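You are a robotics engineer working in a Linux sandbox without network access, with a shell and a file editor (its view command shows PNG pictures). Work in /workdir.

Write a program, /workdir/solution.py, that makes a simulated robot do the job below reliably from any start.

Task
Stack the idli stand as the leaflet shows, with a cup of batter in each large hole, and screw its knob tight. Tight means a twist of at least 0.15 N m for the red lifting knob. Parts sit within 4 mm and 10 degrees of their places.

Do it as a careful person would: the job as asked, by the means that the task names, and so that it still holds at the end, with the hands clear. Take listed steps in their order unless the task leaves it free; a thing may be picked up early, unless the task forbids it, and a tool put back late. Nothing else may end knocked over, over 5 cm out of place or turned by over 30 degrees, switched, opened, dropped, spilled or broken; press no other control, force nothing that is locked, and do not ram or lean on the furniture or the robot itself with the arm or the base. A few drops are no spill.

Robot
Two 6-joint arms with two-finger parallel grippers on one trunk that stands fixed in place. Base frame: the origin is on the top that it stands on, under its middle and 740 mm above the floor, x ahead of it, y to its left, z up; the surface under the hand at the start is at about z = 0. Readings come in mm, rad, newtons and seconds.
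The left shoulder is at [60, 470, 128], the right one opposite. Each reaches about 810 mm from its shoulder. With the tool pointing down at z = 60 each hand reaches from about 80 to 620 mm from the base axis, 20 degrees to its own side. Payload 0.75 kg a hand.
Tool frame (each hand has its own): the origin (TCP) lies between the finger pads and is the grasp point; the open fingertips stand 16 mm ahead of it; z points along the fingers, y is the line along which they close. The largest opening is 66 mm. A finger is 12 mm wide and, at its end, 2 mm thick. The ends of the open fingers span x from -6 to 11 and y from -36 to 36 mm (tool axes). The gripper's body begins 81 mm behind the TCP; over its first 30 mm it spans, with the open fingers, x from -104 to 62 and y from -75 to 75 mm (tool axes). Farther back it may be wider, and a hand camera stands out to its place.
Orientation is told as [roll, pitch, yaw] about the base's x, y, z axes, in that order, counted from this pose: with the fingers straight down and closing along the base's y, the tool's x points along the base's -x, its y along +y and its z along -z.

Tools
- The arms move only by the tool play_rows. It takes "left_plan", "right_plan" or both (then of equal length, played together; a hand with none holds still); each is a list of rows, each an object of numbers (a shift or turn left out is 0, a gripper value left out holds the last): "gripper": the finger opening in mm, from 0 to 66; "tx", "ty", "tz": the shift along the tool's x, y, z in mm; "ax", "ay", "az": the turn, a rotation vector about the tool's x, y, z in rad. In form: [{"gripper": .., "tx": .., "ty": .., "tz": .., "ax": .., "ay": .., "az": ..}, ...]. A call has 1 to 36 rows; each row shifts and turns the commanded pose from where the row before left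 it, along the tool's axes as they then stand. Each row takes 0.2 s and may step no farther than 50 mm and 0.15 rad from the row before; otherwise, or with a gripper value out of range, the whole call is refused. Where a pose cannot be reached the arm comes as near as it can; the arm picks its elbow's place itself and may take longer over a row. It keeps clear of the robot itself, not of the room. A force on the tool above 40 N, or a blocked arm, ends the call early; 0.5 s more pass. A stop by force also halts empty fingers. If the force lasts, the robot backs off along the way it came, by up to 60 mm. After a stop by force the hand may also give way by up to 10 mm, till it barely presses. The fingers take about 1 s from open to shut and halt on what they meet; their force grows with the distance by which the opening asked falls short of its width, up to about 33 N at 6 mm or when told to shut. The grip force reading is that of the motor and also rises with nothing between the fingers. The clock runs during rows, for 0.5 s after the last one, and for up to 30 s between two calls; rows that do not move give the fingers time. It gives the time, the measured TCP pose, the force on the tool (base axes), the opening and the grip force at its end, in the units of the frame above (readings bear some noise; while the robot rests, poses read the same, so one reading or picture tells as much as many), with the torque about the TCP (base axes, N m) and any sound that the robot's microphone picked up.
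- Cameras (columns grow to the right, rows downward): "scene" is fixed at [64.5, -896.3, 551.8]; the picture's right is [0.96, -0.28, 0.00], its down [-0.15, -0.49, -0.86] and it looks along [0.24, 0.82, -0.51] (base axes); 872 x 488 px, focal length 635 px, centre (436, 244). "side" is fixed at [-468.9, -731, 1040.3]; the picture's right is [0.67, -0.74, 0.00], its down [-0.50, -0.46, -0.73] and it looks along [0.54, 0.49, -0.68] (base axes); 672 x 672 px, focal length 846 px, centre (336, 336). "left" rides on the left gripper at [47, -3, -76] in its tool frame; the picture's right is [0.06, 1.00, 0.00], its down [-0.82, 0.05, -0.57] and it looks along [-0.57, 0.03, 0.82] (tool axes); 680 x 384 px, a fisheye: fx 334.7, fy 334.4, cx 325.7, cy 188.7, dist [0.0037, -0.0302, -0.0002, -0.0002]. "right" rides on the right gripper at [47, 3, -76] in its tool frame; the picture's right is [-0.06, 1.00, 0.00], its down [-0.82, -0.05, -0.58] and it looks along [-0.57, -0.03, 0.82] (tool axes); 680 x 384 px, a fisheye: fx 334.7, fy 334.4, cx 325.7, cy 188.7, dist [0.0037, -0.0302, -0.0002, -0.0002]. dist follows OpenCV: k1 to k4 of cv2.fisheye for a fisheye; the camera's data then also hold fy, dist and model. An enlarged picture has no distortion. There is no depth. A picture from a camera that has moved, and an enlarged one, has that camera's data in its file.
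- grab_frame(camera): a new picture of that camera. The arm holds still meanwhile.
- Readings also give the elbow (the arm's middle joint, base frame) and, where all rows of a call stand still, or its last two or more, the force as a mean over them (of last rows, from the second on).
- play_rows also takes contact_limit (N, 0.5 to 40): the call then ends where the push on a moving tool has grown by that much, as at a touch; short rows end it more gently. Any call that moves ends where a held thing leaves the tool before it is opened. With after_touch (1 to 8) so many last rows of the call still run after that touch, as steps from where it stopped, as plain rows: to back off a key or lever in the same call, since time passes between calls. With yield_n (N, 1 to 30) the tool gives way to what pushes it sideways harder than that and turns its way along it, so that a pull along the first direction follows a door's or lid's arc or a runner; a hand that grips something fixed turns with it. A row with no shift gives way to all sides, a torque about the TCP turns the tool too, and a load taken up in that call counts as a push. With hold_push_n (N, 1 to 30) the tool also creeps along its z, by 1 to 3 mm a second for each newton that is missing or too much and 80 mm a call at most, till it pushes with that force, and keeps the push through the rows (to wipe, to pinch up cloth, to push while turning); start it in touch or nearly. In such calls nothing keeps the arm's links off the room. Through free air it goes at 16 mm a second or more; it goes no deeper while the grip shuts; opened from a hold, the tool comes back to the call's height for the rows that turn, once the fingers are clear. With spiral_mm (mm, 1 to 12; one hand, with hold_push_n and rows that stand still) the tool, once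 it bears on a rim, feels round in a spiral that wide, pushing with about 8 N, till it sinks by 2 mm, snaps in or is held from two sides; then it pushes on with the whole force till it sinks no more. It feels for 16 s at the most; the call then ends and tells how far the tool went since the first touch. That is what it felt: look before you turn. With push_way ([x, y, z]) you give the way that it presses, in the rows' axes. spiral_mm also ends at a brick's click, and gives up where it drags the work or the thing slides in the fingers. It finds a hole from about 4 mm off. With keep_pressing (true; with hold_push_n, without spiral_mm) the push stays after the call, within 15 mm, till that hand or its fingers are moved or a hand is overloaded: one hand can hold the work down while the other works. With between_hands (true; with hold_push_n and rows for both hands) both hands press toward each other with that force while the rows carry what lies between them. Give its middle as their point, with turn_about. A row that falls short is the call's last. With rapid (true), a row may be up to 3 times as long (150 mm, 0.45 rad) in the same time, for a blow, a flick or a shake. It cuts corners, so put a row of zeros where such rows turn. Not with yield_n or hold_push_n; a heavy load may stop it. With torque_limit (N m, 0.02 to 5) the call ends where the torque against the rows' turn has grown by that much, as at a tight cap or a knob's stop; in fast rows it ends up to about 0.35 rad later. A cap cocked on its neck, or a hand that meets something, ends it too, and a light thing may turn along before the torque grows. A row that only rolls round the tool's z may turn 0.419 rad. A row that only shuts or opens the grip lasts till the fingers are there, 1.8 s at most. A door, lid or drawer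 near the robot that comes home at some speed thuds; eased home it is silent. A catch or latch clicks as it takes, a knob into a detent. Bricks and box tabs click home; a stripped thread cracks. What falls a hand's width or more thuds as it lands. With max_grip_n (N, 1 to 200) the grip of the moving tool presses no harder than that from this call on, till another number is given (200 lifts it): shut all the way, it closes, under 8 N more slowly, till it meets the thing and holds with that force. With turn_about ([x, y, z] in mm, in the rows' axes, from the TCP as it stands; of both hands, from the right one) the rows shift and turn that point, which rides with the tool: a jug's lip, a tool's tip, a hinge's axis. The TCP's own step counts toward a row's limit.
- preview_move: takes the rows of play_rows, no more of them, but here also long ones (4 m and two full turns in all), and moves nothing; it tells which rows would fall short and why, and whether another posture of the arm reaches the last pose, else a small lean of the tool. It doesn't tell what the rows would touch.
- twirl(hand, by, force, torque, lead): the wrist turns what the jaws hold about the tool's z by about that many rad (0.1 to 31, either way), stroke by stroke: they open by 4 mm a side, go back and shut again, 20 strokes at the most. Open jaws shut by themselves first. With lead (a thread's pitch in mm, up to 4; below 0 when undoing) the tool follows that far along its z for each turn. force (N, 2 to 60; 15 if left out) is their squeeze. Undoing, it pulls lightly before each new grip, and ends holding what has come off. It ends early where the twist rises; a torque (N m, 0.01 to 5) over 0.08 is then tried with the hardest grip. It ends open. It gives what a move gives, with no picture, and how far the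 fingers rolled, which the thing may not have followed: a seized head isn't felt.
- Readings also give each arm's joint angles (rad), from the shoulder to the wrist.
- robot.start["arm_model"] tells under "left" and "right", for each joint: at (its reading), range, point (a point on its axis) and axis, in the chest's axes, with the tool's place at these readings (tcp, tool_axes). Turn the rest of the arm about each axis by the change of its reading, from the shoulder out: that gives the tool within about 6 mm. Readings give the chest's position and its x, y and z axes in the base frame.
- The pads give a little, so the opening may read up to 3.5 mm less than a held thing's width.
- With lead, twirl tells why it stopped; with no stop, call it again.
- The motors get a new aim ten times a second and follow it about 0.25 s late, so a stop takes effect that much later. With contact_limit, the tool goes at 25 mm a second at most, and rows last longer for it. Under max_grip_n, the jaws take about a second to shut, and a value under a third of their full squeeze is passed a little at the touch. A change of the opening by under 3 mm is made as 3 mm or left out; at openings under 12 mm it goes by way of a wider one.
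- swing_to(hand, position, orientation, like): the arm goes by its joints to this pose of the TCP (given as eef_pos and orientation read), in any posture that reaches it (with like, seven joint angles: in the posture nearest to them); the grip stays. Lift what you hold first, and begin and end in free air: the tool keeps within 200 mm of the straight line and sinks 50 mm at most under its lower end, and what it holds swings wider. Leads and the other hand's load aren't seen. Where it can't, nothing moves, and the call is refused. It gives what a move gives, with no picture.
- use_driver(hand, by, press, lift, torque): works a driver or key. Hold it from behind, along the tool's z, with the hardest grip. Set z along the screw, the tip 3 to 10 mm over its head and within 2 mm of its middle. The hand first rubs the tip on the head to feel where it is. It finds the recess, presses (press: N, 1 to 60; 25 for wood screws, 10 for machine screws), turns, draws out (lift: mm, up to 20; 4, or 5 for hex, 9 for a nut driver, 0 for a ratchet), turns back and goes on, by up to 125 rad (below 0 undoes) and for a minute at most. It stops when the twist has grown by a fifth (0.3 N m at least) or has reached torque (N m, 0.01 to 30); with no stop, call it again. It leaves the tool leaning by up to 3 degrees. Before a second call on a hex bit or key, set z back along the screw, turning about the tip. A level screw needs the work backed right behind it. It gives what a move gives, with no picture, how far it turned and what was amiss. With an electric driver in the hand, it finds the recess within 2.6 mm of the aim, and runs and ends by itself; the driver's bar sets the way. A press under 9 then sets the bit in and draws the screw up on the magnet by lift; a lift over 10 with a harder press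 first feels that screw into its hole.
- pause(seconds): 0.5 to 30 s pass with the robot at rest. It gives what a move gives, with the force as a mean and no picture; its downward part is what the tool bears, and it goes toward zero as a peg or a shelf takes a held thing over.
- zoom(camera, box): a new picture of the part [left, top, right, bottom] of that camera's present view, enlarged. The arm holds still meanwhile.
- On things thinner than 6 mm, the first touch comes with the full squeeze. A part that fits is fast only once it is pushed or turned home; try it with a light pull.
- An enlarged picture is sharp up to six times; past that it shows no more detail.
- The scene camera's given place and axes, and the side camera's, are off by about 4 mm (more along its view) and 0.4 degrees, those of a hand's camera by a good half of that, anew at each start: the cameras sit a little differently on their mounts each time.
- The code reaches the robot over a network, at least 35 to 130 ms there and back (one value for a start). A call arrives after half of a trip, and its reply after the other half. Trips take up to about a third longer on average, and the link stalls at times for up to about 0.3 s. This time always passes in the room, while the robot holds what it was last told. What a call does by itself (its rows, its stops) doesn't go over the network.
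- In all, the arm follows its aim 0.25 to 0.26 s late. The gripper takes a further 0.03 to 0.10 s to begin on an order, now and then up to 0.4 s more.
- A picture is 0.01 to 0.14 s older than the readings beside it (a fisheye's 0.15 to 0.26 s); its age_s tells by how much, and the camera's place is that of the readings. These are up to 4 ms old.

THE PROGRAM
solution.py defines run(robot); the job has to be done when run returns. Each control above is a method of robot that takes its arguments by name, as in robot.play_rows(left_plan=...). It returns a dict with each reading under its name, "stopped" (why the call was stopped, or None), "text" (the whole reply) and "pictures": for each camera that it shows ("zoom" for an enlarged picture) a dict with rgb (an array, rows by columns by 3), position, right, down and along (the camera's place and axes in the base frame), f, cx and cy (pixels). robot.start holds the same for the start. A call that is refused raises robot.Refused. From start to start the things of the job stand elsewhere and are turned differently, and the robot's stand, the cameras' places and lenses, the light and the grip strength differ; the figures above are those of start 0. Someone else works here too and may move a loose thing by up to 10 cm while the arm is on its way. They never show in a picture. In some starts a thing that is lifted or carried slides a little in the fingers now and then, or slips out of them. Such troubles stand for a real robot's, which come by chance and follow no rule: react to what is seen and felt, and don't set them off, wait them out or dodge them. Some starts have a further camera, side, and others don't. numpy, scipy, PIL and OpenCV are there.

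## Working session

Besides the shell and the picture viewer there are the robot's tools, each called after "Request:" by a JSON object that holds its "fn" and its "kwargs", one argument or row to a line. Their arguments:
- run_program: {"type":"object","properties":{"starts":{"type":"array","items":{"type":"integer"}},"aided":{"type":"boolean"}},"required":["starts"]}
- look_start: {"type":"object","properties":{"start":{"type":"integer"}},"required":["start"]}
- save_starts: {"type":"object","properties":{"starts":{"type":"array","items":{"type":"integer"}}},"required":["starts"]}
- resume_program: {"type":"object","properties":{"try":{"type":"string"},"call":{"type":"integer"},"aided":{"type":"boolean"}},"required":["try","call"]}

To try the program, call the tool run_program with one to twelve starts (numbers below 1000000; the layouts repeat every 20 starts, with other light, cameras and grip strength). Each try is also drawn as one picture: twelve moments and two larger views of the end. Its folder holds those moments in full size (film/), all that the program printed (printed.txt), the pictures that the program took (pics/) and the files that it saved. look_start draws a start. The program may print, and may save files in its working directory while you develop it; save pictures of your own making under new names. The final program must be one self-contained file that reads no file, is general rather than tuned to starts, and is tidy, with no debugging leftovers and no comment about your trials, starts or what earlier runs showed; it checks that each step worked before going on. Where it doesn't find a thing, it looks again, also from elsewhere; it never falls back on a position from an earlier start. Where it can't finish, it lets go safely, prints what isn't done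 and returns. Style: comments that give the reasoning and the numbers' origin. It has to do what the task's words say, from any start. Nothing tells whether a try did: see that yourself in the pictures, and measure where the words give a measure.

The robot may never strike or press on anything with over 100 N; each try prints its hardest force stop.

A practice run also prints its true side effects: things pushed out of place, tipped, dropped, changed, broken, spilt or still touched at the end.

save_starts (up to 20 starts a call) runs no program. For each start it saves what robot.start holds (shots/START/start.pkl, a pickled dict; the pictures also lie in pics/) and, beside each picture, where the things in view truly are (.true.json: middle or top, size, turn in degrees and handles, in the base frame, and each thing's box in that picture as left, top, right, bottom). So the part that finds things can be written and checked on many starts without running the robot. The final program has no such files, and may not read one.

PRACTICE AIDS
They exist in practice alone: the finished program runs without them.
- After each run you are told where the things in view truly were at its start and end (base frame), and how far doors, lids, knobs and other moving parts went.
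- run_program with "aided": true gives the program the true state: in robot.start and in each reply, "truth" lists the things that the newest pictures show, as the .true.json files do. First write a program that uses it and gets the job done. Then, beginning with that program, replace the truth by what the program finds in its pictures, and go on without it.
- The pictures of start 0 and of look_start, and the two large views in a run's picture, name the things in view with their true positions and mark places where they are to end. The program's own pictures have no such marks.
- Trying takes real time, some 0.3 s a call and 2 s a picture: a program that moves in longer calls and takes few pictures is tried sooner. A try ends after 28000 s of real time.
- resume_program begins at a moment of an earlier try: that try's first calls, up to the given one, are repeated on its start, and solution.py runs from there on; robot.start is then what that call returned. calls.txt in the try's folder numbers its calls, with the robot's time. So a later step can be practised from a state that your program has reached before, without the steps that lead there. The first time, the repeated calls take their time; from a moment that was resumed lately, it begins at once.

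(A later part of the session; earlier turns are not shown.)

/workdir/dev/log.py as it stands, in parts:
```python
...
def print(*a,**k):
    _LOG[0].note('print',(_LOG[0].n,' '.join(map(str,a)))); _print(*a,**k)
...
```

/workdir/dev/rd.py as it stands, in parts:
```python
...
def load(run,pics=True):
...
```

```bash
cd /workdir && cat dev/survey.py dev/job.py
```

```text
# ---------------------------------------------------------------- finding the parts

class Survey:
    """Looks over the table with the hand cameras, calibrates the arms and lists the parts."""

    def __init__(self, robot, scene):
        self.robot, self.scene, self.arms = robot, scene, scene.arms
        self.calibration = Calibration(self.arms)
        self.plate_marks, self.pictures = [], []

    def park(self, arm):
        """Out of the other hand's way, high over the arm's own tray."""
        self.scene.travel(arm, pose([arm.shoulder[0] + 190, 0.9 * arm.shoulder[1], 240], FINGERS_DOWN))

    def look_at(self, arm, point, distance, turns=(0, 40, -40), leans=(-18, 0, 15, 30)):
        tool = self.scene.viewpoint(arm, np.asarray(point, float), distance, turns, leans)
        if tool is None:
            return None
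        self.scene.travel(arm, tool)
        return arm.look()

    def scan(self, arm, turn=0):
        """Pictures of all that the arm reaches on the table, each place in at least two."""
        inward = -np.sign(arm.shoulder[1])
        for column, bearing in enumerate((0, 27, 54)):
            for radius in (190, 300, 410, 520)[::(-1) ** column]:
                point = arm.shoulder * [1, 1, 0] + rotation(UP * inward * bearing * DEG) @ [radius, 0, 0]
                picture = self.look_at(arm, point, 310, (turn, 0))
                if picture:
                    yield picture

    def calibrate_on_plates(self, picture):
        camera = picture.camera
        for seen in PLATE.find(picture, 14, camera[:3, 3] + 120 * camera[:3, 2], 260):
            if seen.match < 0.8:  # true plates match better; the leaflet's drawings reach 0.73
                continue
            frame = seen.in_base
            # Two plates are never within 90 mm of each other.
            mark = next((mark for mark in self.plate_marks if np.hypot(*(mark.point - frame[:3, 3])[:2]) < 90), None)
            if mark is None or self.calibration.surprise(seen, mark) > 5:  # new, or it was moved
                self.plate_marks = [other for other in self.plate_marks if other is not mark]
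                mark = Mark([*frame[:2, 3], 14], yaw_of(frame), 10)
                self.plate_marks.append(mark)
            self.calibration.add(seen, mark)
            self.calibration.solve(3)

    def agreed(self, kind, pictures):
        """Groups of sightings from different places that put a part on the same spot, the largest first."""
        scene, groups = self.scene, []
        for picture in pictures:
            for seen in kind.find(picture, kind.rest, picture.camera[:3, 3], 260):
                point = seen.at_height(kind.rest)
                if scene.leaflet.distance(point[None])[0] < 0 or np.hypot(*(point - scene.stand[:3, 3])[:2]) < 90:
                    continue
                group = next((group for group in groups if np.linalg.norm(group[0].at_height(kind.rest) - point) < 9), None)
                groups.append([seen]) if group is None else group.append(seen)
        return sorted((group for group in groups if len(group) > 1), key=lambda group: -sum(seen.match ** 4 for seen in group))

    def first(self):
        scene, calibration = self.scene, self.calibration
        for arm in self.arms:
            self.calibrate_on_plates(arm.whole_picture)
        for arm in self.arms:
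            self.park(arm)
        for turn in (0, 50, -50):
            for arm in self.arms:
                for picture in self.scan(arm, turn):
                    self.calibrate_on_plates(picture)
                    self.pictures.append(picture)
                self.park(arm)
            if len(self.plate_marks) >= 3:
                break
        else:
            raise Stuck('the base and its two plates were not all found')
        # The base's sheet stands on feet, 17 mm higher than the plates lie.
        self.plate_marks.sort(key=lambda mark: -mark.point[2])
        for mark, height in zip(self.plate_marks, (STAND_SHEET, PLATE.rest, PLATE.rest)):
            mark.height, mark.height_spread = height, 0.2
        calibration.solve(4)
        scene.stand = self.plate_marks[0].frame
        scene.fence_off_leaflet(max(mark.point[0] for mark in self.plate_marks) + PLATE.radius, scene.stand[1, 3])
        marks = [(PLATE, mark) for mark in self.plate_marks[1:3]]
        for kind, count in ((CUP, 12), (SPACER, 3), (WASHER, 1), (KNOB, 1)):
            for group in self.agreed(kind, self.pictures)[:count]:
                marks.append((kind, Mark(group[0].at_height(kind.rest), height_spread=0.3)))
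                for seen in group:
                    calibration.add(seen, marks[-1][1], whole=False)
        calibration.solve(4)
        scene.stand = self.plate_marks[0].frame
        scene.loose = [Part(kind, mark.frame) for kind, mark in marks]
        scene.unknown = []

    def circle_stand(self, arm, mark):
        """Calibrate on the stand from close by, in postures like those of the work."""
        for turn, lean, distance in ((0, 15, 210), (60, -10, 200), (100, -29, 190), (145, -25, 230),
                                     (30, 0, 250), (-50, -10, 200), (-100, -29, 190), (-145, -25, 230)):
            picture = self.look_at(arm, mark.point, distance, (turn, turn + 15, turn - 15), (lean, lean + 12))
            seen = picture and picture.fit(PLATE.outline, mark.frame, PLATE.spread, 5, [POST.at(mark.frame)])
            if seen and seen.match > 0.8 and seen.cover > 0.35 and self.calibration.surprise(seen, mark) < 8:
                self.calibration.add(seen, mark)
                self.calibration.solve()
                self.scene.stand = mark.frame

    def free_spot(self, x):
        """The place at this x, nearest to the middle, where the stand's feet stay off the green trays."""
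        points = np.array([(x + dx, y, 5.0) for dx in range(-90, 91, 10) for y in range(-220, 221, 3)])
        votes = np.zeros(len(points))
        for picture in self.pictures:
            colours, shown = picture.colours(points, self.scene.things())
            votes += shown * np.sign(colours[:, 1] - colours[:, 0] - 4)
        tray = points[votes > 0]
        spots = np.array([(x, y, STAND_SHEET) for y in range(-80, 81)], float)
        room = np.linalg.norm(spots[:, None, :2] - tray[:, :2], axis=2).min(1, initial=999)
        # The feet stand out to 84 mm. The cups' hand needs more reach than the other, hence the 15.
        return spots[np.argmax(np.minimum(room, 91) - 0.1 * np.abs(spots[:, 1] - 15))]

# ---------------------------------------------------------------- the job

LOOKING_DOWN = -29  # degrees of lean at which the camera stands right above the fingertips
# How each part is held: how far under its frame the fingertips go, its width there, the force in N.
GRIPS = {CUP: (9.5, 58, 12), SPACER: (10.0, 20, 20), PLATE: (-3.0, 20, 30), WASHER: (4.5, 26, 20), KNOB: (15.0, 30, 25)}


def grip_pose(point, yaw, lean):
    """The tool pose (lean in degrees) that puts the fingers' lowest corner at point."""
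    axes = tool_axes(yaw, lean * DEG)
    return pose(point - axes @ [2.5 + 5.5 * np.clip(lean / 29, -1, 1), 0, 16], axes)


def level_distance(first, second):
    return np.hypot(*(first[:2, 3] - second[:2, 3]))


class Job:
    def __init__(self, robot):
        self.robot = robot
        self.left, self.right = self.arms = [Arm(robot, name) for name in ('left', 'right')]
        self.scene = Scene(self.arms)
        self.survey = Survey(robot, self.scene)

    def bring_stand_near(self):
        scene, arm = self.scene, self.right
        spot = self.survey.free_spot(230)
        target = level_pose(spot, yaw_of(scene.stand))
        options = []
        for quarter, lean in itertools.product(range(4), (-29, 20, 30, 40, 50, 60)):
            grip = pose(UP * 95, tool_axes(quarter * np.pi / 2, lean * DEG)) @ pose([-2, 0, -6])
            back = grip @ pose([0, 0, -45])
            options.append((abs(lean) / 10, [scene.stand @ back, scene.stand @ grip, shifted(scene.stand @ grip, UP * 15),
                                             shifted(target @ grip, UP * 15), target @ back]))
        back, grip, *_ = scene.best_pose(arm, options, scene.obstacles(arm))
        scene.travel(arm, back)
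        arm.put(grip, 15, height_within=2)
        arm.grip(0, 25)
        held = inverse(arm.tool) @ scene.stand
        arm.line_to(shifted(arm.tool, UP * 15), 8)
        arm.line_to(shifted(target, UP * 15) @ inverse(held), 15)
        seen = arm.look().fit(PLATE.outline, arm.tool @ held, PLATE.spread, 5, [POST.at(arm.tool @ held)])
        held = seen.in_tool
        arm.put(shifted(target, UP * 1.0) @ inverse(held), 5, held[:3, 3], within=2)
        dbg('down', difference(arm.tool @ held, target))
        arm.grip(WIDE_OPEN)
        scene.stand = target
        arm.line_to(arm.tool @ pose([0, 0, -45]), 15)
        mark = Mark(spot, yaw_of(target))
        for arm in (self.right, self.left):
            self.survey.circle_stand(arm, mark)
            self.survey.park(arm)

    def fetch(self, arm, kind, lean, yaws=None):
        """Pick up a loose part and return it with its pose in the tool frame."""
        scene = self.scene
        depth, width, force = GRIPS[kind]
        top = HUB_TOP if kind is PLATE else 0.0
        part = min((part for part in scene.loose if part.kind is kind), key=lambda part: level_distance(part.frame, scene.stand))
        headings = yaws(part) if yaws else np.arange(0, 360, 10) * DEG
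        options = [(abs(wrap(yaw - heading(arm.tool))) / 2, [grip_pose(part.point + UP * z, yaw, lean) for z in (top + 14, -depth)]) for yaw in headings]
        hover, grip = scene.best_pose(arm, options, scene.obstacles(arm, [part, TABLE]))
        scene.travel(arm, hover)
        seen = arm.look().fit(kind.outline, part.frame, kind.spread, 4)
        dbg(kind.name, 'seen', seen.match, seen.cover, difference(seen.in_base, part.frame))
        yaw = heading(grip) + wrap(yaw_of(seen.in_base) - yaw_of(part.frame))
        part.frame = level_pose(seen.at_height(part.point[2]), yaw_of(seen.in_base) if kind is PLATE else yaw)
        grip = grip_pose(part.point - UP * depth, yaw, lean)
        arm.put(grip, 8, carry(inverse(grip), part.point))
        arm.grip(0, force)
        dbg('gap', arm.gap, arm.reply[arm.name + '_grasp_force'], difference(arm.tool, grip))
        scene.loose.remove(part)
        held = Part(kind, inverse(arm.tool) @ part.frame)
        scene.held[arm] = held.solids()
        arm.line_to(shifted(arm.tool, UP * 12), 5)
        self.measure_held(arm, held, arm.look())
        return held

    def measure_held(self, arm, held, picture):
        spread = [2, 2, 2, 0.05, 0.05, 0.05] if held.kind in (PLATE, CUP) else [2, 2, 0.3, 0.01, 0.01, 0.001]
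        seen = picture.fit(held.kind.outline, picture.tool @ held.frame, spread, 3)
        dbg('held', seen and (seen.match, seen.cover, difference(seen.in_base, picture.tool @ held.frame).round(3)))
        if seen and seen.match > 0.6:
            held.frame = seen.in_tool if held.kind is PLATE else pose(seen.in_tool[:3, 3], held.frame[:3, :3])

    def top_plate(self):
        return [part for part in self.scene.stacked if part.kind is PLATE][-1]

    def sight_stand(self, picture):
        scene, plate = self.scene, self.top_plate()
        above = scene.stacked[scene.stacked.index(plate) + 1:]
        solids = [solid for part in above for solid in part.solids(scene.stand)] + [POST.at(scene.stand)]
        solids += [solid.at(picture.tool) for solid in scene.held[picture.arm]]
        guess = scene.stand @ plate.frame
        seen = picture.fit(PLATE.outline, guess, [5, 5, 0.3, 0.002, 0.002, 0.05], 4, solids)
        dbg('stand', seen and (seen.match, seen.cover, difference(seen.in_base, guess).round(3)))
        if seen and seen.match > 0.6:
            scene.stand = level_pose(seen.at_height(guess[2, 3]), yaw_of(seen.in_base)) @ inverse(plate.frame)

    def seat_cup(self, hole):
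        scene, arm, plate = self.scene, self.left, self.top_plate()
        depth = GRIPS[CUP][0]

        def seat():
            return carry(scene.stand @ plate.frame, hole + UP * CUP_BAND)

        options = [((lean + 29) / 12, [grip_pose(seat() + UP * (z - depth), yaw * DEG, lean) for z in (36, 0)])
                   for yaw in range(0, 360, 6) for lean in (-29, -24, -18, -10, 0, 12)]
        hover, _ = scene.best_pose(arm, options, scene.obstacles(arm, [plate, TABLE]), room=2)
        lean, yaw = np.degrees(np.arcsin(-hover[2, 0])), heading(hover)
        dbg('CUP', hole, lean, np.degrees(yaw), np.abs(tool_axes(yaw, lean * DEG) - hover[:3, :3]).max())
        held = self.fetch(arm, CUP, lean)
        scene.travel(arm, level_pose(seat() + UP * 36, yaw) @ inverse(held.frame), 20)
        picture = arm.look()
        self.measure_held(arm, held, picture)
        self.sight_stand(picture)
        goal = level_pose(seat() + UP * 1.0, yaw) @ inverse(held.frame)
        arm.put(shifted(goal, UP * 22), 8, held.point, within=1.0, height_within=2)
        arm.put(goal, 5, held.point, within=0.8, height_within=1.2)
        dbg('down', difference(arm.tool, goal))
        arm.grip(WIDE_OPEN)
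        scene.held[arm] = []
        arm.line_to(shifted(arm.tool, UP * 28), 10)
        seen = arm.look().fit(CUP.outline, level_pose(seat()), [3, 3, 3, 0.1, 0.1, 0.001], 3)
        dbg('seated', seen and (seen.match, seen.cover, difference(seen.in_base, level_pose(seat())).round(3)))
        scene.stacked.append(Part(CUP, plate.frame @ level_pose(hole + UP * CUP_BAND)))

    def thread(self, kind, seat):
        """Put a part on the post; seat is the height of its frame there, in the stand's frame."""
        scene, arm = self.scene, self.right
        depth = GRIPS[kind][0]
        over = TIP + kind.height + 10
        release = max(seat + 1, TIP - 83 + depth)
        options = [(0, [grip_pose(carry(scene.stand, UP * (z - depth)), yaw * DEG, LOOKING_DOWN) for z in (over + 15, release)])
                   for yaw in range(0, 360, 10)]
        yaw = heading(scene.best_pose(arm, options, scene.obstacles(arm, [POST, TABLE]))[0])
        dbg('THREAD', kind.name, np.degrees(yaw), release - seat)

        def yaws(part):
            return yaw + yaw_of(part.frame) - yaw_of(scene.stand) + np.arange(4) * np.pi / 2

        held = self.fetch(arm, kind, LOOKING_DOWN, yaws if kind is PLATE else None)

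        def goal(z):
            turn = yaw - heading(pose(axes=held.frame[:3, :3].T))
            if kind is PLATE:
                turn += wrap(yaw_of(scene.stand) - turn, np.pi / 2)
            return level_pose(carry(scene.stand, UP * z), turn) @ inverse(held.frame)

        ahead = unit(goal(over)[:3, 2] * [1, 1, 0])
        aside = ahead * 24
        if kind is PLATE:
            aside = max(HOLES @ scene.stand[:3, :3].T, key=lambda hole: hole @ ahead)
        scene.travel(arm, shifted(goal(over), -aside), 20)
        picture = arm.look()
        self.measure_held(arm, held, picture)
        if kind is not PLATE:
            self.sight_stand(picture)
        arm.look_closely(carry(scene.stand, UP * TIP), 30)
        arm.put(goal(over - 4), 8, held.point - inverse(arm.tool)[:3, 2] * kind.height, within=0.4)
        arm.look_closely(arm.tool[:3, :3] @ held.point + arm.tool[:3, 3], 30)
        foot = carry(held.frame, -UP * kind.height)
        if kind is not WASHER:
            arm.put(goal(SHOULDER + kind.height + 3), 3, foot, within=0.25)
            dbg('over', difference(arm.tool @ held.frame, goal(SHOULDER + kind.height + 3) @ held.frame))
            arm.look_closely(arm.tool[:3, :3] @ held.point + arm.tool[:3, 3], 30)
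            arm.line_to(goal(SHOULDER + kind.height - 6), 1.5)
            miss = difference(arm.tool @ held.frame, goal(SHOULDER + kind.height - 6) @ held.frame)
            dbg('through', miss)
            if miss[2] > 4:
                arm.look_closely(arm.tool[:3, :3] @ held.point + arm.tool[:3, 3], 30)
                raise Stuck('blocked')
        arm.put(goal(release), 6, foot, within=1.0)
        dbg('down', difference(arm.tool @ held.frame, goal(release) @ held.frame))
        turn = yaw_of(arm.tool @ held.frame) - yaw_of(scene.stand)
        arm.grip(WIDE_OPEN)
        scene.held[arm] = []
        scene.stacked.append(Part(kind, level_pose(UP * seat, wrap(turn, np.pi / 2) * (kind is PLATE))))
        arm.line_to(grip_pose(carry(scene.stand, UP * (TIP + 12)), yaw, LOOKING_DOWN), 15)
        self.sight_stand(arm.look())
        arm.look_closely(carry(scene.stand, UP * TIP), 30)

    def screw_knob(self):
        scene, arm = self.scene, self.right
        held = self.fetch(arm, KNOB, 0)
        yaw = np.arctan2(*(scene.stand[:3, 3] - arm.shoulder)[1::-1])

        def goal(z):
            return level_pose(carry(scene.stand, UP * (z + KNOB.height)), yaw) @ inverse(held.frame)

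        scene.travel(arm, goal(TIP + 8), 20)
        picture = arm.look()
        self.measure_held(arm, held, picture)
        self.sight_stand(picture)
        arm.put(goal(TIP + 2), 3, held.point, within=0.4)
        arm.line_to(goal(TIP - 5), 1.5)
        dbg('knob down', difference(arm.tool, goal(TIP)))
        for _ in range(3):
            reply = self.robot.twirl(hand=arm.name, by=25, force=20, torque=0.25, lead=1.0)
            arm.read(reply)
            print(reply['text'][:400])
            dbg('twirl', difference(arm.tool, goal(TIP)), reply['stopped'])
            if 'twist' in reply['text']:
                break
        arm.aim = None
        arm.grip(WIDE_OPEN)
        arm.look()
        arm.line_to(shifted(arm.tool, UP * 25) @ pose([0, 0, 0]), 10)
        arm.look()


def run(robot):
    job = Job(robot)
    job.survey.first()
    job.bring_stand_near()
    for tier in range(3):
        for hole in sorted(HOLES, key=lambda hole: -np.linalg.norm(carry(job.scene.stand, hole) - job.left.shoulder)):
            job.seat_cup(hole)
        job.survey.park(job.left)
        job.thread(SPACER, TIER * tier + HUB_TOP + SPACER.height)
        if tier < 2:
            job.thread(PLATE, TIER * (tier + 1))
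            job.survey.park(job.right)
    job.thread(WASHER, 2 * TIER + HUB_TOP + SPACER.height + WASHER.height)
    job.screw_knob()
    job.survey.park(job.right)
```

```bash
cd /workdir && cat dev/log.py dev/rd.py dev/show.py dev/t2.py dev/expD.py; ls runs; ls runs/009_start0 runs/009_start0/film; nproc; free -g
```

```text
# ---- dev only: logging wrapper
import pickle as _pk, traceback as _tb, time as _tm
np.set_printoptions(suppress=True,linewidth=200)
_LOG=[None]
class _Log:
    def __init__(s,robot):
        s._r=robot; s.start=robot.start; s.Refused=robot.Refused; s._f=open('log.pkl','wb'); s.n=0; _LOG[0]=s
        s._put('start',{},robot.start)
    def _put(s,name,kw,rep):
        o={k:v for k,v in rep.items() if k!='pictures'}; o['n']=s.n
        o['pictures']={c:{k:(v if k!='rgb' else cv2.imencode('.png',v)[1]) for k,v in p.items()} for c,p in rep.get('pictures',{}).items()}
        _pk.dump((name,kw,o),s._f); s._f.flush()
    def note(s,tag,obj):
        _pk.dump(('note',tag,obj),s._f); s._f.flush()
    def __getattr__(s,name):
        def f(**kw):
            rep=getattr(s._r,name)(**kw); s.n+=1; s._put(name,kw,rep); return rep
        return f
_follow=Arm.follow
def _f(s,path,*a,**k):
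    q0=s.angles.copy()
    try: return _follow(s,path,*a,**k)
    finally:
        if len(path): _LOG[0].note('follow',dict(n=_LOG[0].n,arm=s.name,q0=q0,goal=path[-1],prev=path[max(len(path)-3,0)],q=s.angles.copy(),aim=s.aim,push=s.push,tq=s.gravity_torques(s.angles),miss=difference(s.tool,s.true_tool(path[-1])),tool=s.tool,who=[f.name for f in _tb.extract_stack()[-5:-1]]))
Arm.follow=_f
_look=Arm.look
def _l(s,*a,**k):
    p=_look(s,*a,**k); p.n=_LOG[0].n; _LOG[0].note('look',dict(n=p.n,arm=s.name,errors=s.errors.copy(),gap=s.gap,who=[f.name for f in _tb.extract_stack()[-5:-1]])); return p
Arm.look=_l
_lookc=Arm.look_closely
def _lc(s,*a,**k):
    p=_lookc(s,*a,**k); p.n=_LOG[0].n; _LOG[0].note('look',dict(n=p.n,arm=s.name,errors=s.errors.copy(),gap=s.gap,who=[f.name for f in _tb.extract_stack()[-5:-1]])); return p
Arm.look_closely=_lc
_fit=Picture.fit
def _ft(s,outline,guess,spread,reach,solids=()):
    r=_fit(s,outline,guess,spread,reach,solids); who=[f.name for f in _tb.extract_stack()[-4:-1]]
    if 'agreed' not in who and 'calibrate_on_plates' not in who:
        fr=r.frame if r else inverse(s.camera)@guess; X=carry(fr,outline(inverse(fr)[:3,3])[:,:3]); X=X[s.shows(X,solids)] if len(X) else X
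        _LOG[0].note('fit',dict(n=getattr(s,'n',0),who=who,guess=guess,base=r and r.in_base,tool=r and r.in_tool,match=r and r.match,cover=r and r.cover,px=s.project(X)))
    return r
Picture.fit=_ft
_print=print
def print(*a,**k):
    _LOG[0].note('print',(_LOG[0].n,' '.join(map(str,a)))); _print(*a,**k)
def dbg(*a):
    _LOG[0].note('print',(_LOG[0].n,' '.join(str(np.round(x,3) if isinstance(x,(float,np.ndarray)) else x) for x in a)))
_run=run
def run(robot):
    _run(_Log(robot))
import pickle,cv2,numpy as np,glob
def load(run,pics=True):
    if isinstance(run,int): run=glob.glob(f'/workdir/runs/{run:03d}_*')[0]
    out=[]
    with open(run+'/log.pkl','rb') as f:
        while True:
            try: e=pickle.load(f)
            except EOFError: break
            if e[0]!='note' and pics:
                for p in e[2]['pictures'].values(): p['rgb']=cv2.imdecode(p['rgb'],1)
            out.append(e)
    return out
import sys; sys.path.insert(0,'/workdir/dev'); import rd,numpy as np
np.set_printoptions(suppress=True,linewidth=200,precision=2)
run=sys.argv[1]; a=int(sys.argv[2]) if len(sys.argv)>2 else 0; b=int(sys.argv[3]) if len(sys.argv)>3 else 1e9; mv=len(sys.argv)>4
for n,t,o in rd.load('/workdir/runs/'+run,False):
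    if n!='note':
        if a<=o['n']<=b and o.get('stopped'): print(o['n'],'STOP',o['stopped'])
        continue
    if t=='print' and a<=o[0]<=b: print(o[0],o[1].replace('array','').replace('np.float64','').replace('  ',' ').replace('  ',' '))
    if t=='follow' and mv and a<=o['n']<=b: print('   ',o['n'],o['who'][-1],o['miss'][:3],np.degrees(o['miss'][3:]),'dq',((o['goal']-o['q0'])*1e3).round().astype(int),'miss',((o['q']-o['goal'])*1e3).round(1))
import sys,time,json,glob,pickle; sys.path.insert(0,'/workdir/dev')
exec(open('/workdir/dev/core.py').read()); exec(open('/workdir/dev/parts.py').read())
import rd
np.set_printoptions(suppress=True,linewidth=200,precision=2)
exec(open('/workdir/dev/t1.py').read().split("class Fake")[1].split("if __name__")[0].join(["class Fake",""]).replace("HOLES=","_H=").replace("for c in HOLES","for c in _H"))
def calibrated(st):
    arms,P=pics(f'/workdir/runs/005_start{st}')
    try:
        e=pickle.load(open(f'/workdir/dev/cal{st}.pkl','rb'))
        for h in arms: arms[h].errors=e[h]
        return arms,P
    except FileNotFoundError: pass
    cal=Calibration(list(arms.values())); marks=[]
    for p in P:
        c=p.camera; ctr=c[:3,3]+c[:3,2]*250
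        for g in PLATE.candidates(p,14,ctr,300)[:4]:
            s=p.fit(PLATE.outline,g,[20,20,15,.08,.08,.1],7)
            if s and s.match>.8 and s.cover>.4:
                w=s.in_base; m=[m for m in marks if np.hypot(*(m.point-w[:3,3])[:2])<80]
                if not m: m=[Mark([*w[:2,3],14],yaw_of(w),10)]; marks+=m
                cal.add(s,m[0]); cal.solve(3)
    marks.sort(key=lambda m:-m.point[2])
    for m,z in zip(marks,(24,7,7)): m.height=z; m.height_spread=.2
    cal.solve(5); pickle.dump({h:a.errors for h,a in arms.items()},open(f'/workdir/dev/cal{st}.pkl','wb'))
    return arms,P
if __name__=='__main__':
  for st in range(3):
    arms,P=calibrated(st)
    for kind in (CUP,SPACER,WASHER,KNOB):
        found=[]; t=time.time()
        for i,p in enumerate(P):
            c=p.camera; ctr=c[:3,3]+c[:3,2]*250
            found+=[(s.at_height(kind.rest),s.match,i) for s in kind.find(p,kind.rest,ctr,220)]
        cl=[]
        for f in sorted(found,key=lambda f:-f[1]):
            for c in cl:
                if np.linalg.norm(c[0][0]-f[0])<5: c.append(f); break
            else: cl.append([f])
        print(st,kind.name,round(time.time()-t,1))
        for c in sorted(cl,key=lambda c:-len(c))[12 if kind is CUP else 0:16 if kind is CUP else 5]:
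            X=np.array([f[0] for f in c]); print('   ',len(c),np.median(X,0)[:2],X.std(0)[:2],np.percentile([f[1] for f in c],[0,25,50,100]))
def crop(p,kind,frame,size=150,extra=(),raw=False):
    f=inverse(p.camera)@frame; X=carry(f,kind.outline(inverse(f)[:3,3])[:,:3]); c=p.project(f[:3,3][None])[0]
    r=max(12,2.2*kind.radius*p.focal[0]/np.linalg.norm(f[:3,3])) if kind.radius<20 else 1.5*kind.radius*p.focal[0]/np.linalg.norm(f[:3,3]); sc=size/(2*r)
    M=np.array([[sc,0,size/2-sc*c[0]],[0,sc,size/2-sc*c[1]]]); im=cv2.warpAffine(p.rgb[:,:,::-1],M,(size,size),flags=cv2.INTER_CUBIC)
    if not raw:
      for Y,col in [(X,(0,255,255))]+[(carry(inverse(p.camera),e),(255,0,255)) for e in extra]:
        for u in p.project(Y): cv2.circle(im,tuple(np.round((M@np.r_[u,1])*8).astype(int)),5,col,-1,cv2.LINE_AA,3)
    return im
def sheet(ims,cols,name='/workdir/pics/m.png'):
    ims=ims+[ims[0]*0]*(-len(ims)%cols); cv2.imwrite(name,np.vstack([np.hstack(ims[i:i+cols]) for i in range(0,len(ims),cols)]))

def run(robot):
    arm=Arm(robot,'right'); arm.anchor()
    arm.line_to(pose([230,-150,260],tool_axes(1.2,0))); arm.line_to(pose([230,0,235],tool_axes(3.1,-29*DEG)))
    def raw(dq,rest=1):
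        a=arm.chain(arm.aim)[0]; arm.aim=arm.aim+dq; b=arm.chain(arm.aim)[0]
        rows=[dict(zip(('tx','ty','tz','ax','ay','az'),difference(inverse(a)@b,np.eye(4)).tolist()))]+[{'tx':0.0}]*rest
        arm.read(robot.play_rows(right_plan=rows)); return arm.angles.copy()
    out=[]
    for j,st in ((1,.004),(2,.004),(4,.002),(3,.002),(0,.002)):
        for sg,n in ((1,7),(-1,10),(1,7)):
            for k in range(n):
                dq=np.zeros(6); dq[j]=sg*st
                q1=raw(dq); q2=raw(dq*0,4) if k%3==2 else None
                out.append((j,arm.aim.copy(),q1,q2))
    robot.note('exp',out); print(arm.angles,arm.gravity_torques(arm.angles))
002_start0
003_start0
004_start0
005_start0
005_start1
005_start2
006_start0
007_start0
008_start0
009_start0
010_start0
runs/009_start0:
calls.txt
film
film.png
log.pkl
pics
printed.txt
solution.py

runs/009_start0/film:
00_0s.png
01_48s.png
02_84s.png
03_149s.png
04_218s.png
05_345s.png
06_478s.png
07_693s.png
08_811s.png
09_1001s.png
10_1171s.png
11_1428s.png
2
               total        used        free      shared  buff/cache   available
Mem:               3           0           3           0           0           3
Swap:              0           0           0
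```

```bash
cd /workdir && python3 dev/show.py 009_start0 | cut -c1-170 | sed -n 1,200p
```

```text
68 down [ 1.149 -0.111 1.641 0.002 -0.001 -0.005]
116 CUP [ 36.06 -36.06 0. ] -18.0 -0.0 0.0
118 cup seen 0.771 0.771 [-0.115 0.175 -0.003 0.  0. -0. ]
122 gap 57.5 9.5 [-0.629 0.755 -1.925 0.001 0.004 0.002]
124 held ((0.8648648648648649), (0.6666666666666666), ([ 0.052, -0.358, -0.03 , 0.003, -0.008, -0. ]))
128 held ((0.8108108108108109), (0.625), ([ 0.428, 1.15 , -0.432, -0.072, 0.005, 0.001]))
128 stand ((0.6632653061224489), (0.1766304347826087), ([ 0.023, 0.479, 0.221, 0.001, 0. , -0.006]))
136 down [ 0.041 0.348 0.836 0.003 0.006 -0.001]
140 seated ((0.9166666666666666), (0.9166666666666666), ([ 0.899, 0.414, 0.021, -0.021, 0.106, -0. ]))
140 CUP [-36.06 -36.06 0. ] -24.0 -150.0 0.0
143 cup seen 0.792 0.792 [ 0.154 0.4 -0.003 0.  0. -0. ]
155 gap 57.5 9.8 [ 0.408 0.609 -0.796 0.006 0.006 -0.006]
157 held ((0.918918918918919), (0.7083333333333334), ([ 0.005, -0.407, 0.089, 0.001, -0.001, 0. ]))
162 held ((0.918918918918919), (0.7083333333333334), ([ 0.002, -0.049, -0.241, 0.006, 0.003, 0. ]))
162 stand ((0.8142857142857143), (0.15489130434782608), ([-0.4 , -0.169, -0.082, 0. , 0. , 0.001]))
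177 down [ 0.678 -0.018 0.207 0.002 0.009 0.005]
181 seated ((0.8541666666666666), (0.8541666666666666), ([-0.5 , -2.919, 2.422, 0.034, -0.133, 0. ]))
181 CUP [36.06 36.06 0. ] -29.0 48.0 0.0
186 cup seen 0.75 0.75 [ 0.634 -0.517 -0.003 0. -0. -0. ]
193 gap 57.5 9.2 [-0.786 0.52 0.911 -0.002 0.005 -0.004]
195 held ((0.8888888888888888), (0.6666666666666666), ([ 0.657, 2.057, 0.303, 0.01 , -0.003, -0. ]))
199 held ((0.9459459459459459), (0.7291666666666666), ([ 0.282, -0.18 , -0.448, -0.002, -0. , -0. ]))
199 stand ((0.8795180722891566), (0.1983695652173913), ([-0.649, -0.898, -0.037, 0. , 0. , 0.015]))
212 down [-1.336 1.327 -0.412 0.005 0.005 0.001]
216 seated ((0.8333333333333334), (0.8333333333333334), ([-1.272, 1.498, -0.755, 0.176, 0.084, -0. ]))
216 CUP [-36.06 36.06 0. ] -29.0 132.0 0.0
218 cup seen 0.689 0.646 [ 0.5 -0.261 0.001 -0.  0.  0. ]
230 gap 56.1 10.6 [-2.624 -0.174 -0.309 -0.002 0.008 0. ]
232 held ((0.8888888888888888), (0.6666666666666666), ([-1.556, 0.098, 0.294, -0.001, 0.009, 0. ]))
237 held ((0.8333333333333334), (0.625), ([-0.423, 0.571, 1.882, 0.005, -0.002, 0. ]))
237 stand ((0.8214285714285714), (0.0625), ([-1.669, 2.104, 0.16 , -0. , 0. , 0. ]))
243 down [ 0.716 -0.312 0.84 -0.005 -0.003 -0. ]
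247 seated ((0.7916666666666666), (0.7916666666666666), ([-2.569, -2.282, -0.284, 0.157, -0.023, -0. ]))
249 THREAD spacer 180.0 26.0
251 spacer seen 0.893 0.893 [-0.043 -0.495 -0.007 0. -0.  0. ]
258 gap 18.4 18.5 [-0.169 -1.438 0.915 0.005 -0.001 0.002]
260 held ((0.8888888888888888), (0.6428571428571429), ([ 1.227, -1.019, -0.112, 0.001, 0.001, -0. ]))
264 held ((0.9012345679012346), (0.6517857142857143), ([-0.015, 0.033, -0.151, -0. , -0.002, 0. ]))
264 stand ((0.7727272727272727), (0.18478260869565216), ([-0.025, 0.086, -0.066, 0. , 0. , 0.017]))
281 over [ 0.344 0.564 0.125 0.004 -0.003 0.008]
283 through [ 1.354 2.01 1.785 0.004 -0.006 0.005]
285 down [ 0.519 -0.542 -0.069 -0.001 0.002 -0.004]
289 stand ((0.6827586206896552), (0.26902173913043476), ([-0.483, -2.982, -0.012, -0. , -0. , 0.002]))
290 THREAD plate 180.0 10.0
292 plate seen 0.893 0.543 [-0.39 -0.531 -0.157 0.003 -0.006 0.001]
299 gap 18.4 33.0 [-0.313 -1.361 0.095 0.005 0.004 -0.01 ]
301 held ((0.8230088495575221), (0.25271739130434784), ([ 0.297, -0.396, -0.141, 0.011, 0.003, -0.003]))
304 held ((0.8584070796460177), (0.26358695652173914), ([-0.004, -0.009, 0.247, 0.008, -0.001, -0.003]))
326 over [-0.915 -0.198 -1.323 -0.007 -0.  0.003]
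328 through [ 0.635 1.69 -0.779 0.004 -0.002 0.006]
333 down [ 0.308 0.583 0.828 0.007 0. -0.004]
337 stand ((0.8411214953271028), (0.7336956521739131), ([ 0.064, -1.047, -0.464, 0. , 0. , -0.002]))
340 CUP [ 36.06 -36.06 0. ] -10.0 -6.0 0.0
342 cup seen 0.833 0.833 [ 0.046 -0.096 -0.005 -0.  0. -0. ]
348 gap 57.5 9.9 [ 3.045 -0.399 0.081 -0.003 -0.016 -0.003]
350 held ((0.918918918918919), (0.7083333333333334), ([ 1.799, -1.402, 1.284, -0.005, 0.032, 0. ]))
353 held ((0.8333333333333334), (0.625), ([ 1.427, 0.592, 0.153, -0.035, 0.046, -0. ]))
353 stand ((0.6923076923076923), (0.12228260869565218), ([ 0.484, 0.407, -0.012, -0. , 0. , 0.001]))
362 down [ 0.265 -0.149 0.198 -0.004 -0.001 0.003]
366 seated ((0.9166666666666666), (0.9166666666666666), ([ 1.071, -1.44 , -5.566, 0.042, 0.063, 0. ]))
366 CUP [-36.06 -36.06 0. ] -29.0 -156.0 0.0
369 cup seen 0.729 0.729 [ 0.784 -0.216 -0.002 -0. -0. -0. ]
374 gap 56.4 10.5 [ 0.486 -0.329 -0.077 -0.002 0.002 -0.002]
376 held ((0.8888888888888888), (0.6666666666666666), ([ 1.672, -0.603, 0.354, -0.004, -0.008, 0. ]))
382 held ((0.8378378378378378), (0.6458333333333334), ([-0.144, 0.15 , -0.154, 0.002, 0.001, -0. ]))
382 stand ((0.6417910447761194), (0.11684782608695653), ([-1.087, 1.906, -0.134, -0. , 0. , -0.016]))
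398 down [ 2.029 -1.613 2.354 -0.014 0.005 -0.002]
402 seated ((0.8125), (0.8125), ([ 1.826, -2.849, -1.959, -0.055, 0.172, 0. ]))
402 CUP [36.06 36.06 0. ] -29.0 48.0 0.0
405 cup seen 0.812 0.812 [ 0.239 -0.85 -0.003 -0.  0. -0. ]
416 gap 56.8 9.8 [-0.472 0.543 0.58 0.011 -0.002 0.005]
418 held ((0.8378378378378378), (0.6458333333333334), ([ 1.454, 2.3 , 0.713, 0.011, -0.008, -0. ]))
422 held ((0.8918918918918919), (0.6875), ([ 1.015, -0.243, -0.209, -0.003, -0.001, -0. ]))
422 stand ((0.6746987951807228), (0.15217391304347827), ([-0.63 , -1.075, 0.26 , 0. , 0. , 0.024]))
438 down [ 0.268 0.603 -0.241 -0.003 0.007 0.006]
442 seated ((0.7708333333333334), (0.7708333333333334), ([-0.775, 1.11 , -0.953, 0.008, 0. , 0. ]))
442 CUP [-36.06 36.06 0. ] -29.0 132.0 0.0
444 cup seen 0.771 0.771 [-0.144 -0.664 -0.004 0. -0. -0. ]
456 gap 56.8 10.0 [ 4.697 0.935 1.671 -0.003 -0.006 0.013]
458 held ((0.7027027027027027), (0.5416666666666666), ([ 3.321, -0.79 , 1.256, -0.007, -0.016, 0. ]))
462 held ((0.7777777777777778), (0.5833333333333334), ([ 0.266, 1.26 , -0.387, 0.008, 0. , -0. ]))
462 stand ((0.8181818181818182), (0.07336956521739131), ([ 1.078, -0.236, -0.033, -0. , 0. , -0.014]))
472 down [ 0.109 0.025 -0.529 0.003 -0.006 -0.009]
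476 seated ((0.7708333333333334), (0.7708333333333334), ([-1.08 , -2.295, 1.682, 0.161, -0.029, 0. ]))
478 THREAD spacer 180.0 1.0
480 spacer seen 0.893 0.893 [-0.11 -0.35 -0.007 -0. -0.  0. ]
485 gap 18.7 18.1 [ 0.016 -0.292 -0.627 0.001 0.017 -0.007]
487 held ((0.9146341463414634), (0.6696428571428571), ([ 0.885, -0.294, -0.295, 0. , 0.003, -0. ]))
490 held ((0.8536585365853658), (0.625), ([-0.078, -0.004, -0.174, -0.001, -0.006, 0. ]))
490 stand ((0.9175257731958762), (0.2418478260869565), ([ 0.224, -0.585, 0.147, 0. , -0. , 0.041]))
512 over [ 1.384 -0.489 -0.161 0. -0.002 0.006]
514 through [ 0.088 1.768 -2.436 -0.002 -0.  0.005]
515 down [ 0.093 0.64 0.856 0.007 -0.003 -0.001]
519 stand ((0.8359375), (0.2907608695652174), ([-0.144, -0.003, -0.255, 0. , -0. , 0.004]))
520 THREAD plate 180.0 1.0
522 plate seen 0.905 0.543 [-0.359 -0.366 -0.314 0.014 -0.003 0.001]
526 gap 18.4 33.1 [-0.933 -0.102 0.723 -0.  0.002 -0.003]
528 held ((0.9210526315789473), (0.28532608695652173), ([ 0.014, -0.006, -1.361, 0.021, 0.029, -0.002]))
531 held ((0.8070175438596491), (0.25), ([-0.162, 0.071, -0.122, -0.01 , -0.003, 0. ]))
538 over [ 0.216 0. -0.047 0.004 -0. -0.003]
540 through [ 0.272 1.056 -0.486 0.002 -0.009 0.007]
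542 down [0.125 0.686 0.038 0.004 0.002 0. ]
546 stand ((0.7626459143968871), (0.532608695652174), ([-0.037, -0.981, 0.081, -0. , -0.001, -0.035]))
549 CUP [ 36.06 -36.06 0. ] -29.0 144.0 0.0
551 cup seen 0.783 0.75 [ 0.59 -0.179 -0.  0.  0.  0. ]
563 gap 57.5 9.6 [ 3.153 0.811 -0.02 -0.006 -0.011 0.009]
565 held ((0.868421052631579), (0.6875), ([ 0.309, -0.355, 1.175, -0.002, -0. , 0. ]))
569 held ((0.7894736842105263), (0.625), ([ 0.077, 0.145, -0.226, 0. , -0.001, -0. ]))
569 stand ((0.575), (0.1875), ([ 0.384, -0.15 , 0.094, -0. , 0. , 0.006]))
582 down [ 0.135 1.679 -0.511 0.004 0.001 0.001]
586 seated ((0.8125), (0.8125), ([-0.761, -0.859, -3.259, -0.002, 0. , 0. ]))
586 CUP [-36.06 -36.06 0. ] -29.0 180.0 0.0
589 cup seen 0.0 0.0 [ 0. 0. -0. 0. 0. 0.]
595 gap 0.0 26.1 [-1.424 -2.725 -1.166 -0.016 0.013 -0.012]
597 held ((0.0), (0.0), ([ 0., 0., -0., 0., -0., -0.]))
601 held ((0.2222222222222222), (0.08333333333333333), ([ 1.103, -1.247, 0.369, -0.007, -0.006, 0. ]))
601 stand ((0.6666666666666666), (0.20652173913043478), ([-0.06 , 0.822, 0.243, 0. , 0. , -0.044]))
615 down [ 0.461 -0.745 0.346 0. -0.001 0.002]
619 seated ((0.25), (0.25), ([ 0.382, -3.193, -1.001, -0.017, -0.005, 0. ]))
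619 CUP [36.06 36.06 0. ] -29.0 48.0 0.0
623 cup seen 0.812 0.812 [0.953 0.865 0.002 0. 0. 0. ]
631 gap 57.5 9.9 [-0.426 -0.831 0.769 0.007 -0.007 -0.01 ]
633 held ((0.918918918918919), (0.7083333333333334), ([ 1.242, -0.706, 0.838, -0.003, -0.006, 0. ]))
636 held ((0.9459459459459459), (0.7291666666666666), ([ 0.556, 0.5 , -2.703, 0.007, -0.003, -0. ]))
636 stand ((0.7246376811594203), (0.1358695652173913), ([ 0.759, 0.017, 0.069, 0. , 0. , -0.068]))
643 down [ 0.419 -0.436 -0.203 -0.002 -0.002 -0.01 ]
647 seated ((0.7916666666666666), (0.7916666666666666), ([-0.205, 0.429, -1.082, 0.018, -0.006, -0. ]))
647 CUP [-36.06 36.06 0. ] -29.0 126.0 0.0
649 cup seen 0.646 0.646 [0.407 0.269 0.005 0. 0. 0. ]
661 gap 56.4 10.5 [-3.151 -1.211 1.65 -0.004 0.006 -0.007]
663 held ((0.9714285714285714), (0.7083333333333334), ([-0.257, 0.341, 1.359, 0.001, -0.003, 0. ]))
667 held ((0.7777777777777778), (0.5833333333333334), ([-0.626, 1.428, -0.428, 0.01 , 0.008, -0. ]))
667 stand ((0.9166666666666666), (0.059782608695652176), ([-0.612, -0.27 , 0.129, -0. , 0. , 0. ]))
676 down [ 0.402 -0.68 -0.679 -0.003 0.005 -0.004]
680 seated ((0.7916666666666666), (0.7916666666666666), ([-1.998, -1.75 , -4.004, -0.093, 0.047, -0. ]))
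682 THREAD spacer 180.0 1.0
684 spacer seen 0.884 0.884 [ 0.057 -0.345 -0.004 -0. -0. -0. ]
696 gap 19.0 19.1 [-1.01 1.435 1.442 0.002 0.004 -0.005]
698 held ((0.9404761904761905), (0.7053571428571429), ([-1.003, 0.57 , -0.195, 0. , 0.004, -0. ]))
702 held ((0.8690476190476191), (0.6517857142857143), ([-0.047, -0.031, -0.21 , -0.006, -0.007, 0. ]))
702 stand ((0.4691358024691358), (0.10326086956521739), ([ 0.25 , -0.366, 0.003, -0. , 0. , -0.02 ]))
724 over [-0.339 0.425 0.504 0.  0.005 -0.001]
726 through [ 0.196 0.647 -0.116 0.004 -0.003 0.005]
727 down [ 0.196 0.736 -0.793 -0.001 -0.005 0.006]
731 stand ((0.5591397849462365), (0.14130434782608695), ([-0.568, -0.018, 0.031, 0. , -0. , -0.014]))
732 THREAD washer 170.0 1.0
734 washer seen 0.969 0.969 [-0.179 -0.609 -0.002 0.  0. -0. ]
742 gap 23.5 17.4 [-1.094 0.216 1.444 -0.007 -0.  0.009]
744 held ((0.9761904761904762), (0.640625), ([ 0.706, 0.618, -0.055, 0. , 0. , -0. ]))
747 held ((0.7142857142857143), (0.46875), ([ 0.21 , -0.431, 0.031, 0. , -0. , 0. ]))
747 stand ((0.42105263157894735), (0.10869565217391304), ([ 0.087, -0.54 , 0.032, -0. , -0. , -0.004]))
759 down [-0.315 0.457 -0.967 -0.004 0.001 -0.002]
763 stand ((0.6063829787234043), (0.15489130434782608), ([-0.577, -1.265, 0.278, -0. , 0. , -0.012]))
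766 knob seen 0.75 0.75 [-0.955 -0.806 0.002 -0.  0. -0. ]
778 gap 28.6 23.0 [-2.18 0.657 0.278 0.005 0.006 -0.008]
780 held ((0.8157894736842105), (0.484375), ([-0.637, 0.364, 0.153, -0. , -0.001, -0. ]))
784 held ((0.6842105263157895), (0.40625), ([ 0.167, -0.025, 0.095, -0.001, -0. , 0. ]))
784 stand ((0.5833333333333334), (0.11413043478260869), ([ 0.35 , -0.381, 0.045, -0. , 0. , 0.002]))
794 knob down [-0.02 1.13 -1.584 0.007 -0.001 0.004]
795 STOP the force on the tool changed by as much as was asked; the commanded pose is now the measured one
795 clock: 1417.9
left_eef_pos: [249.3, 424.5, 238.0]
left_orientation: [0.002, -0.01, 0.01]
left_contact_force: [0.4, -0.2, -0.1]
left_moment: [-0.05, 0.0, 0.0]
left_finger_gap: 66.0
left_grasp_force: 0.0
left_joint angles: [0.239, -0.552, 0.0, 2.046, -0.003, 1.637, 0.25]
left_elbow: [-43.0, 495.0, 415.2]
right_eef_pos: [230.0, 0.9, 209.9]
right_orientation: [0.007, -0.075, -1.825]
right_contact_forc
795 twirl [ 0.328 -3.296 28.661 -0.015 -0.027 -3.083] the force on the tool changed by as much as was asked; the commanded pose is now the measured one
796 STOP the jaws are shut, and hold nothing
796 clock: 1422.1
left_eef_pos: [249.3, 424.5, 238.0]
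left_orientation: [0.002, -0.01, 0.01]
left_contact_force: [-0.1, 0.6, -0.2]
left_mean force: [-0.13, -0.09, -0.08]
left_moment: [0.04, 0.01, 0.01]
left_finger_gap: 66.0
left_grasp_force: 0.0
left_joint angles: [0.239, -0.552, 0.0, 2.046, -0.003, 1.637, 0.25]
left_elbow: [-43.0, 495.0, 415.2]
right_eef_pos: [230.0, 0.1, 207.6]
right_orientation: [0
796 twirl [ 0.313 -4.071 26.381 -0.016 -0.019 -3.084] the jaws are shut, and hold nothing
797 STOP the jaws are shut, and hold nothing
797 clock: 1424.2
left_eef_pos: [249.3, 424.5, 238.0]
left_orientation: [0.002, -0.01, 0.01]
left_contact_force: [0.2, -0.3, -0.5]
left_mean force: [-0.19, 0.12, -0.12]
left_moment: [-0.02, -0.02, 0.03]
left_finger_gap: 66.0
left_grasp_force: 0.1
left_joint angles: [0.239, -0.552, 0.0, 2.046, -0.003, 1.637, 0.25]
left_elbow: [-43.0, 495.0, 415.2]
right_eef_pos: [230.0, -0.1, 207.9]
right_orientation: 
```

View /workdir/runs/009_start0/film.png

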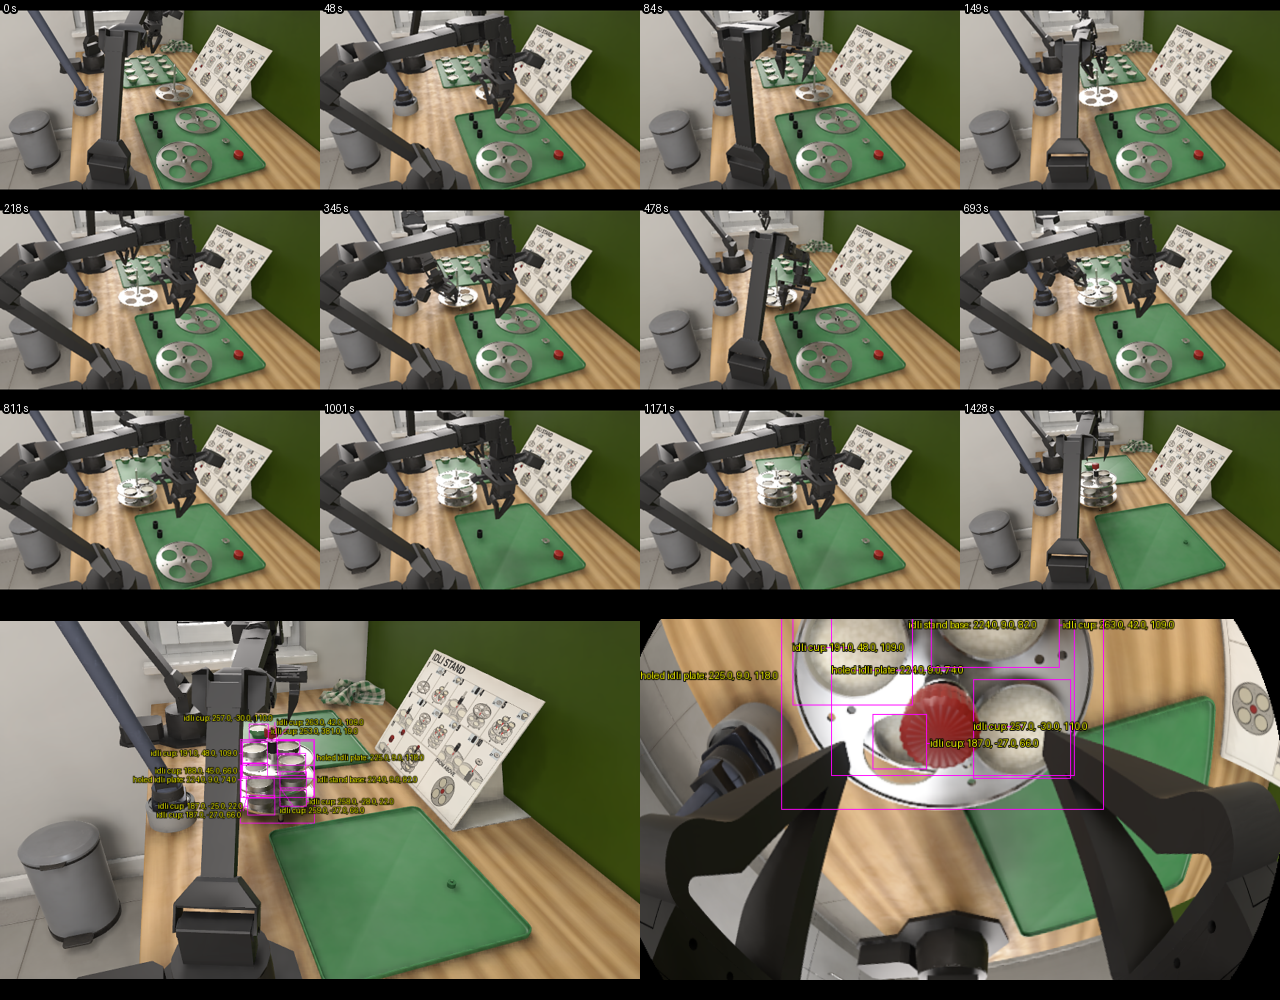

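```bash
cd /workdir && cat > dev/z1.py <<'E'
import sys; sys.path.insert(0,'/workdir/dev'); import rd,cv2,numpy as np
L=rd.load('/workdir/runs/009_start0')
ims=[]
for n,t,o in L:
    if n=='zoom':
        p=o['pictures']['zoom']; im=cv2.resize(p['rgb'][:,:,::-1],(250,250),interpolation=cv2.INTER_AREA); cv2.putText(im,str(o['n']),(4,16),0,.5,(0,255,255),1); ims.append(im); sh=p['rgb'].shape
print(len(ims),sh)
ims+= [ims[0]*0]*(-len(ims)%4)
cv2.imwrite('/workdir/pics/m.png',np.vstack([np.hstack(ims[i:i+4]) for i in range(0,len(ims),4)]))
E
python3 dev/z1.py; python3 - <<'E'
import sys; sys.path.insert(0,'/workdir/dev'); import rd
for n,t,o in rd.load('/workdir/runs/009_start0',False):
    if n=='twirl': print(t); print(o['text'][400:]); break
E
```

```text
23 (680, 680, 3)
{'hand': 'right', 'by': 25, 'force': 20, 'torque': 0.25, 'lead': 1.0}
e: [1.4, 3.9, 0.8]
right_moment: [0.05, -0.04, 0.11]
right_finger_gap: 65.6
right_grasp_force: 0.0
right_joint angles: [1.229, 0.628, 0.0, 0.698, -0.014, 1.89, 3.051]
right_elbow: [134.9, -259.1, 335.9]
chest position: [-0.1, 0.1, 128.1]
chest axes: [[1.0, 0.0, 0.0], [0.0, 1.0, 0.0], [0.0, 0.0, 1.0]]
stopped: the force on the tool changed by as much as was asked; the commanded pose is now the measured one
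fingers rolled: 2.618
strokes: 2
```

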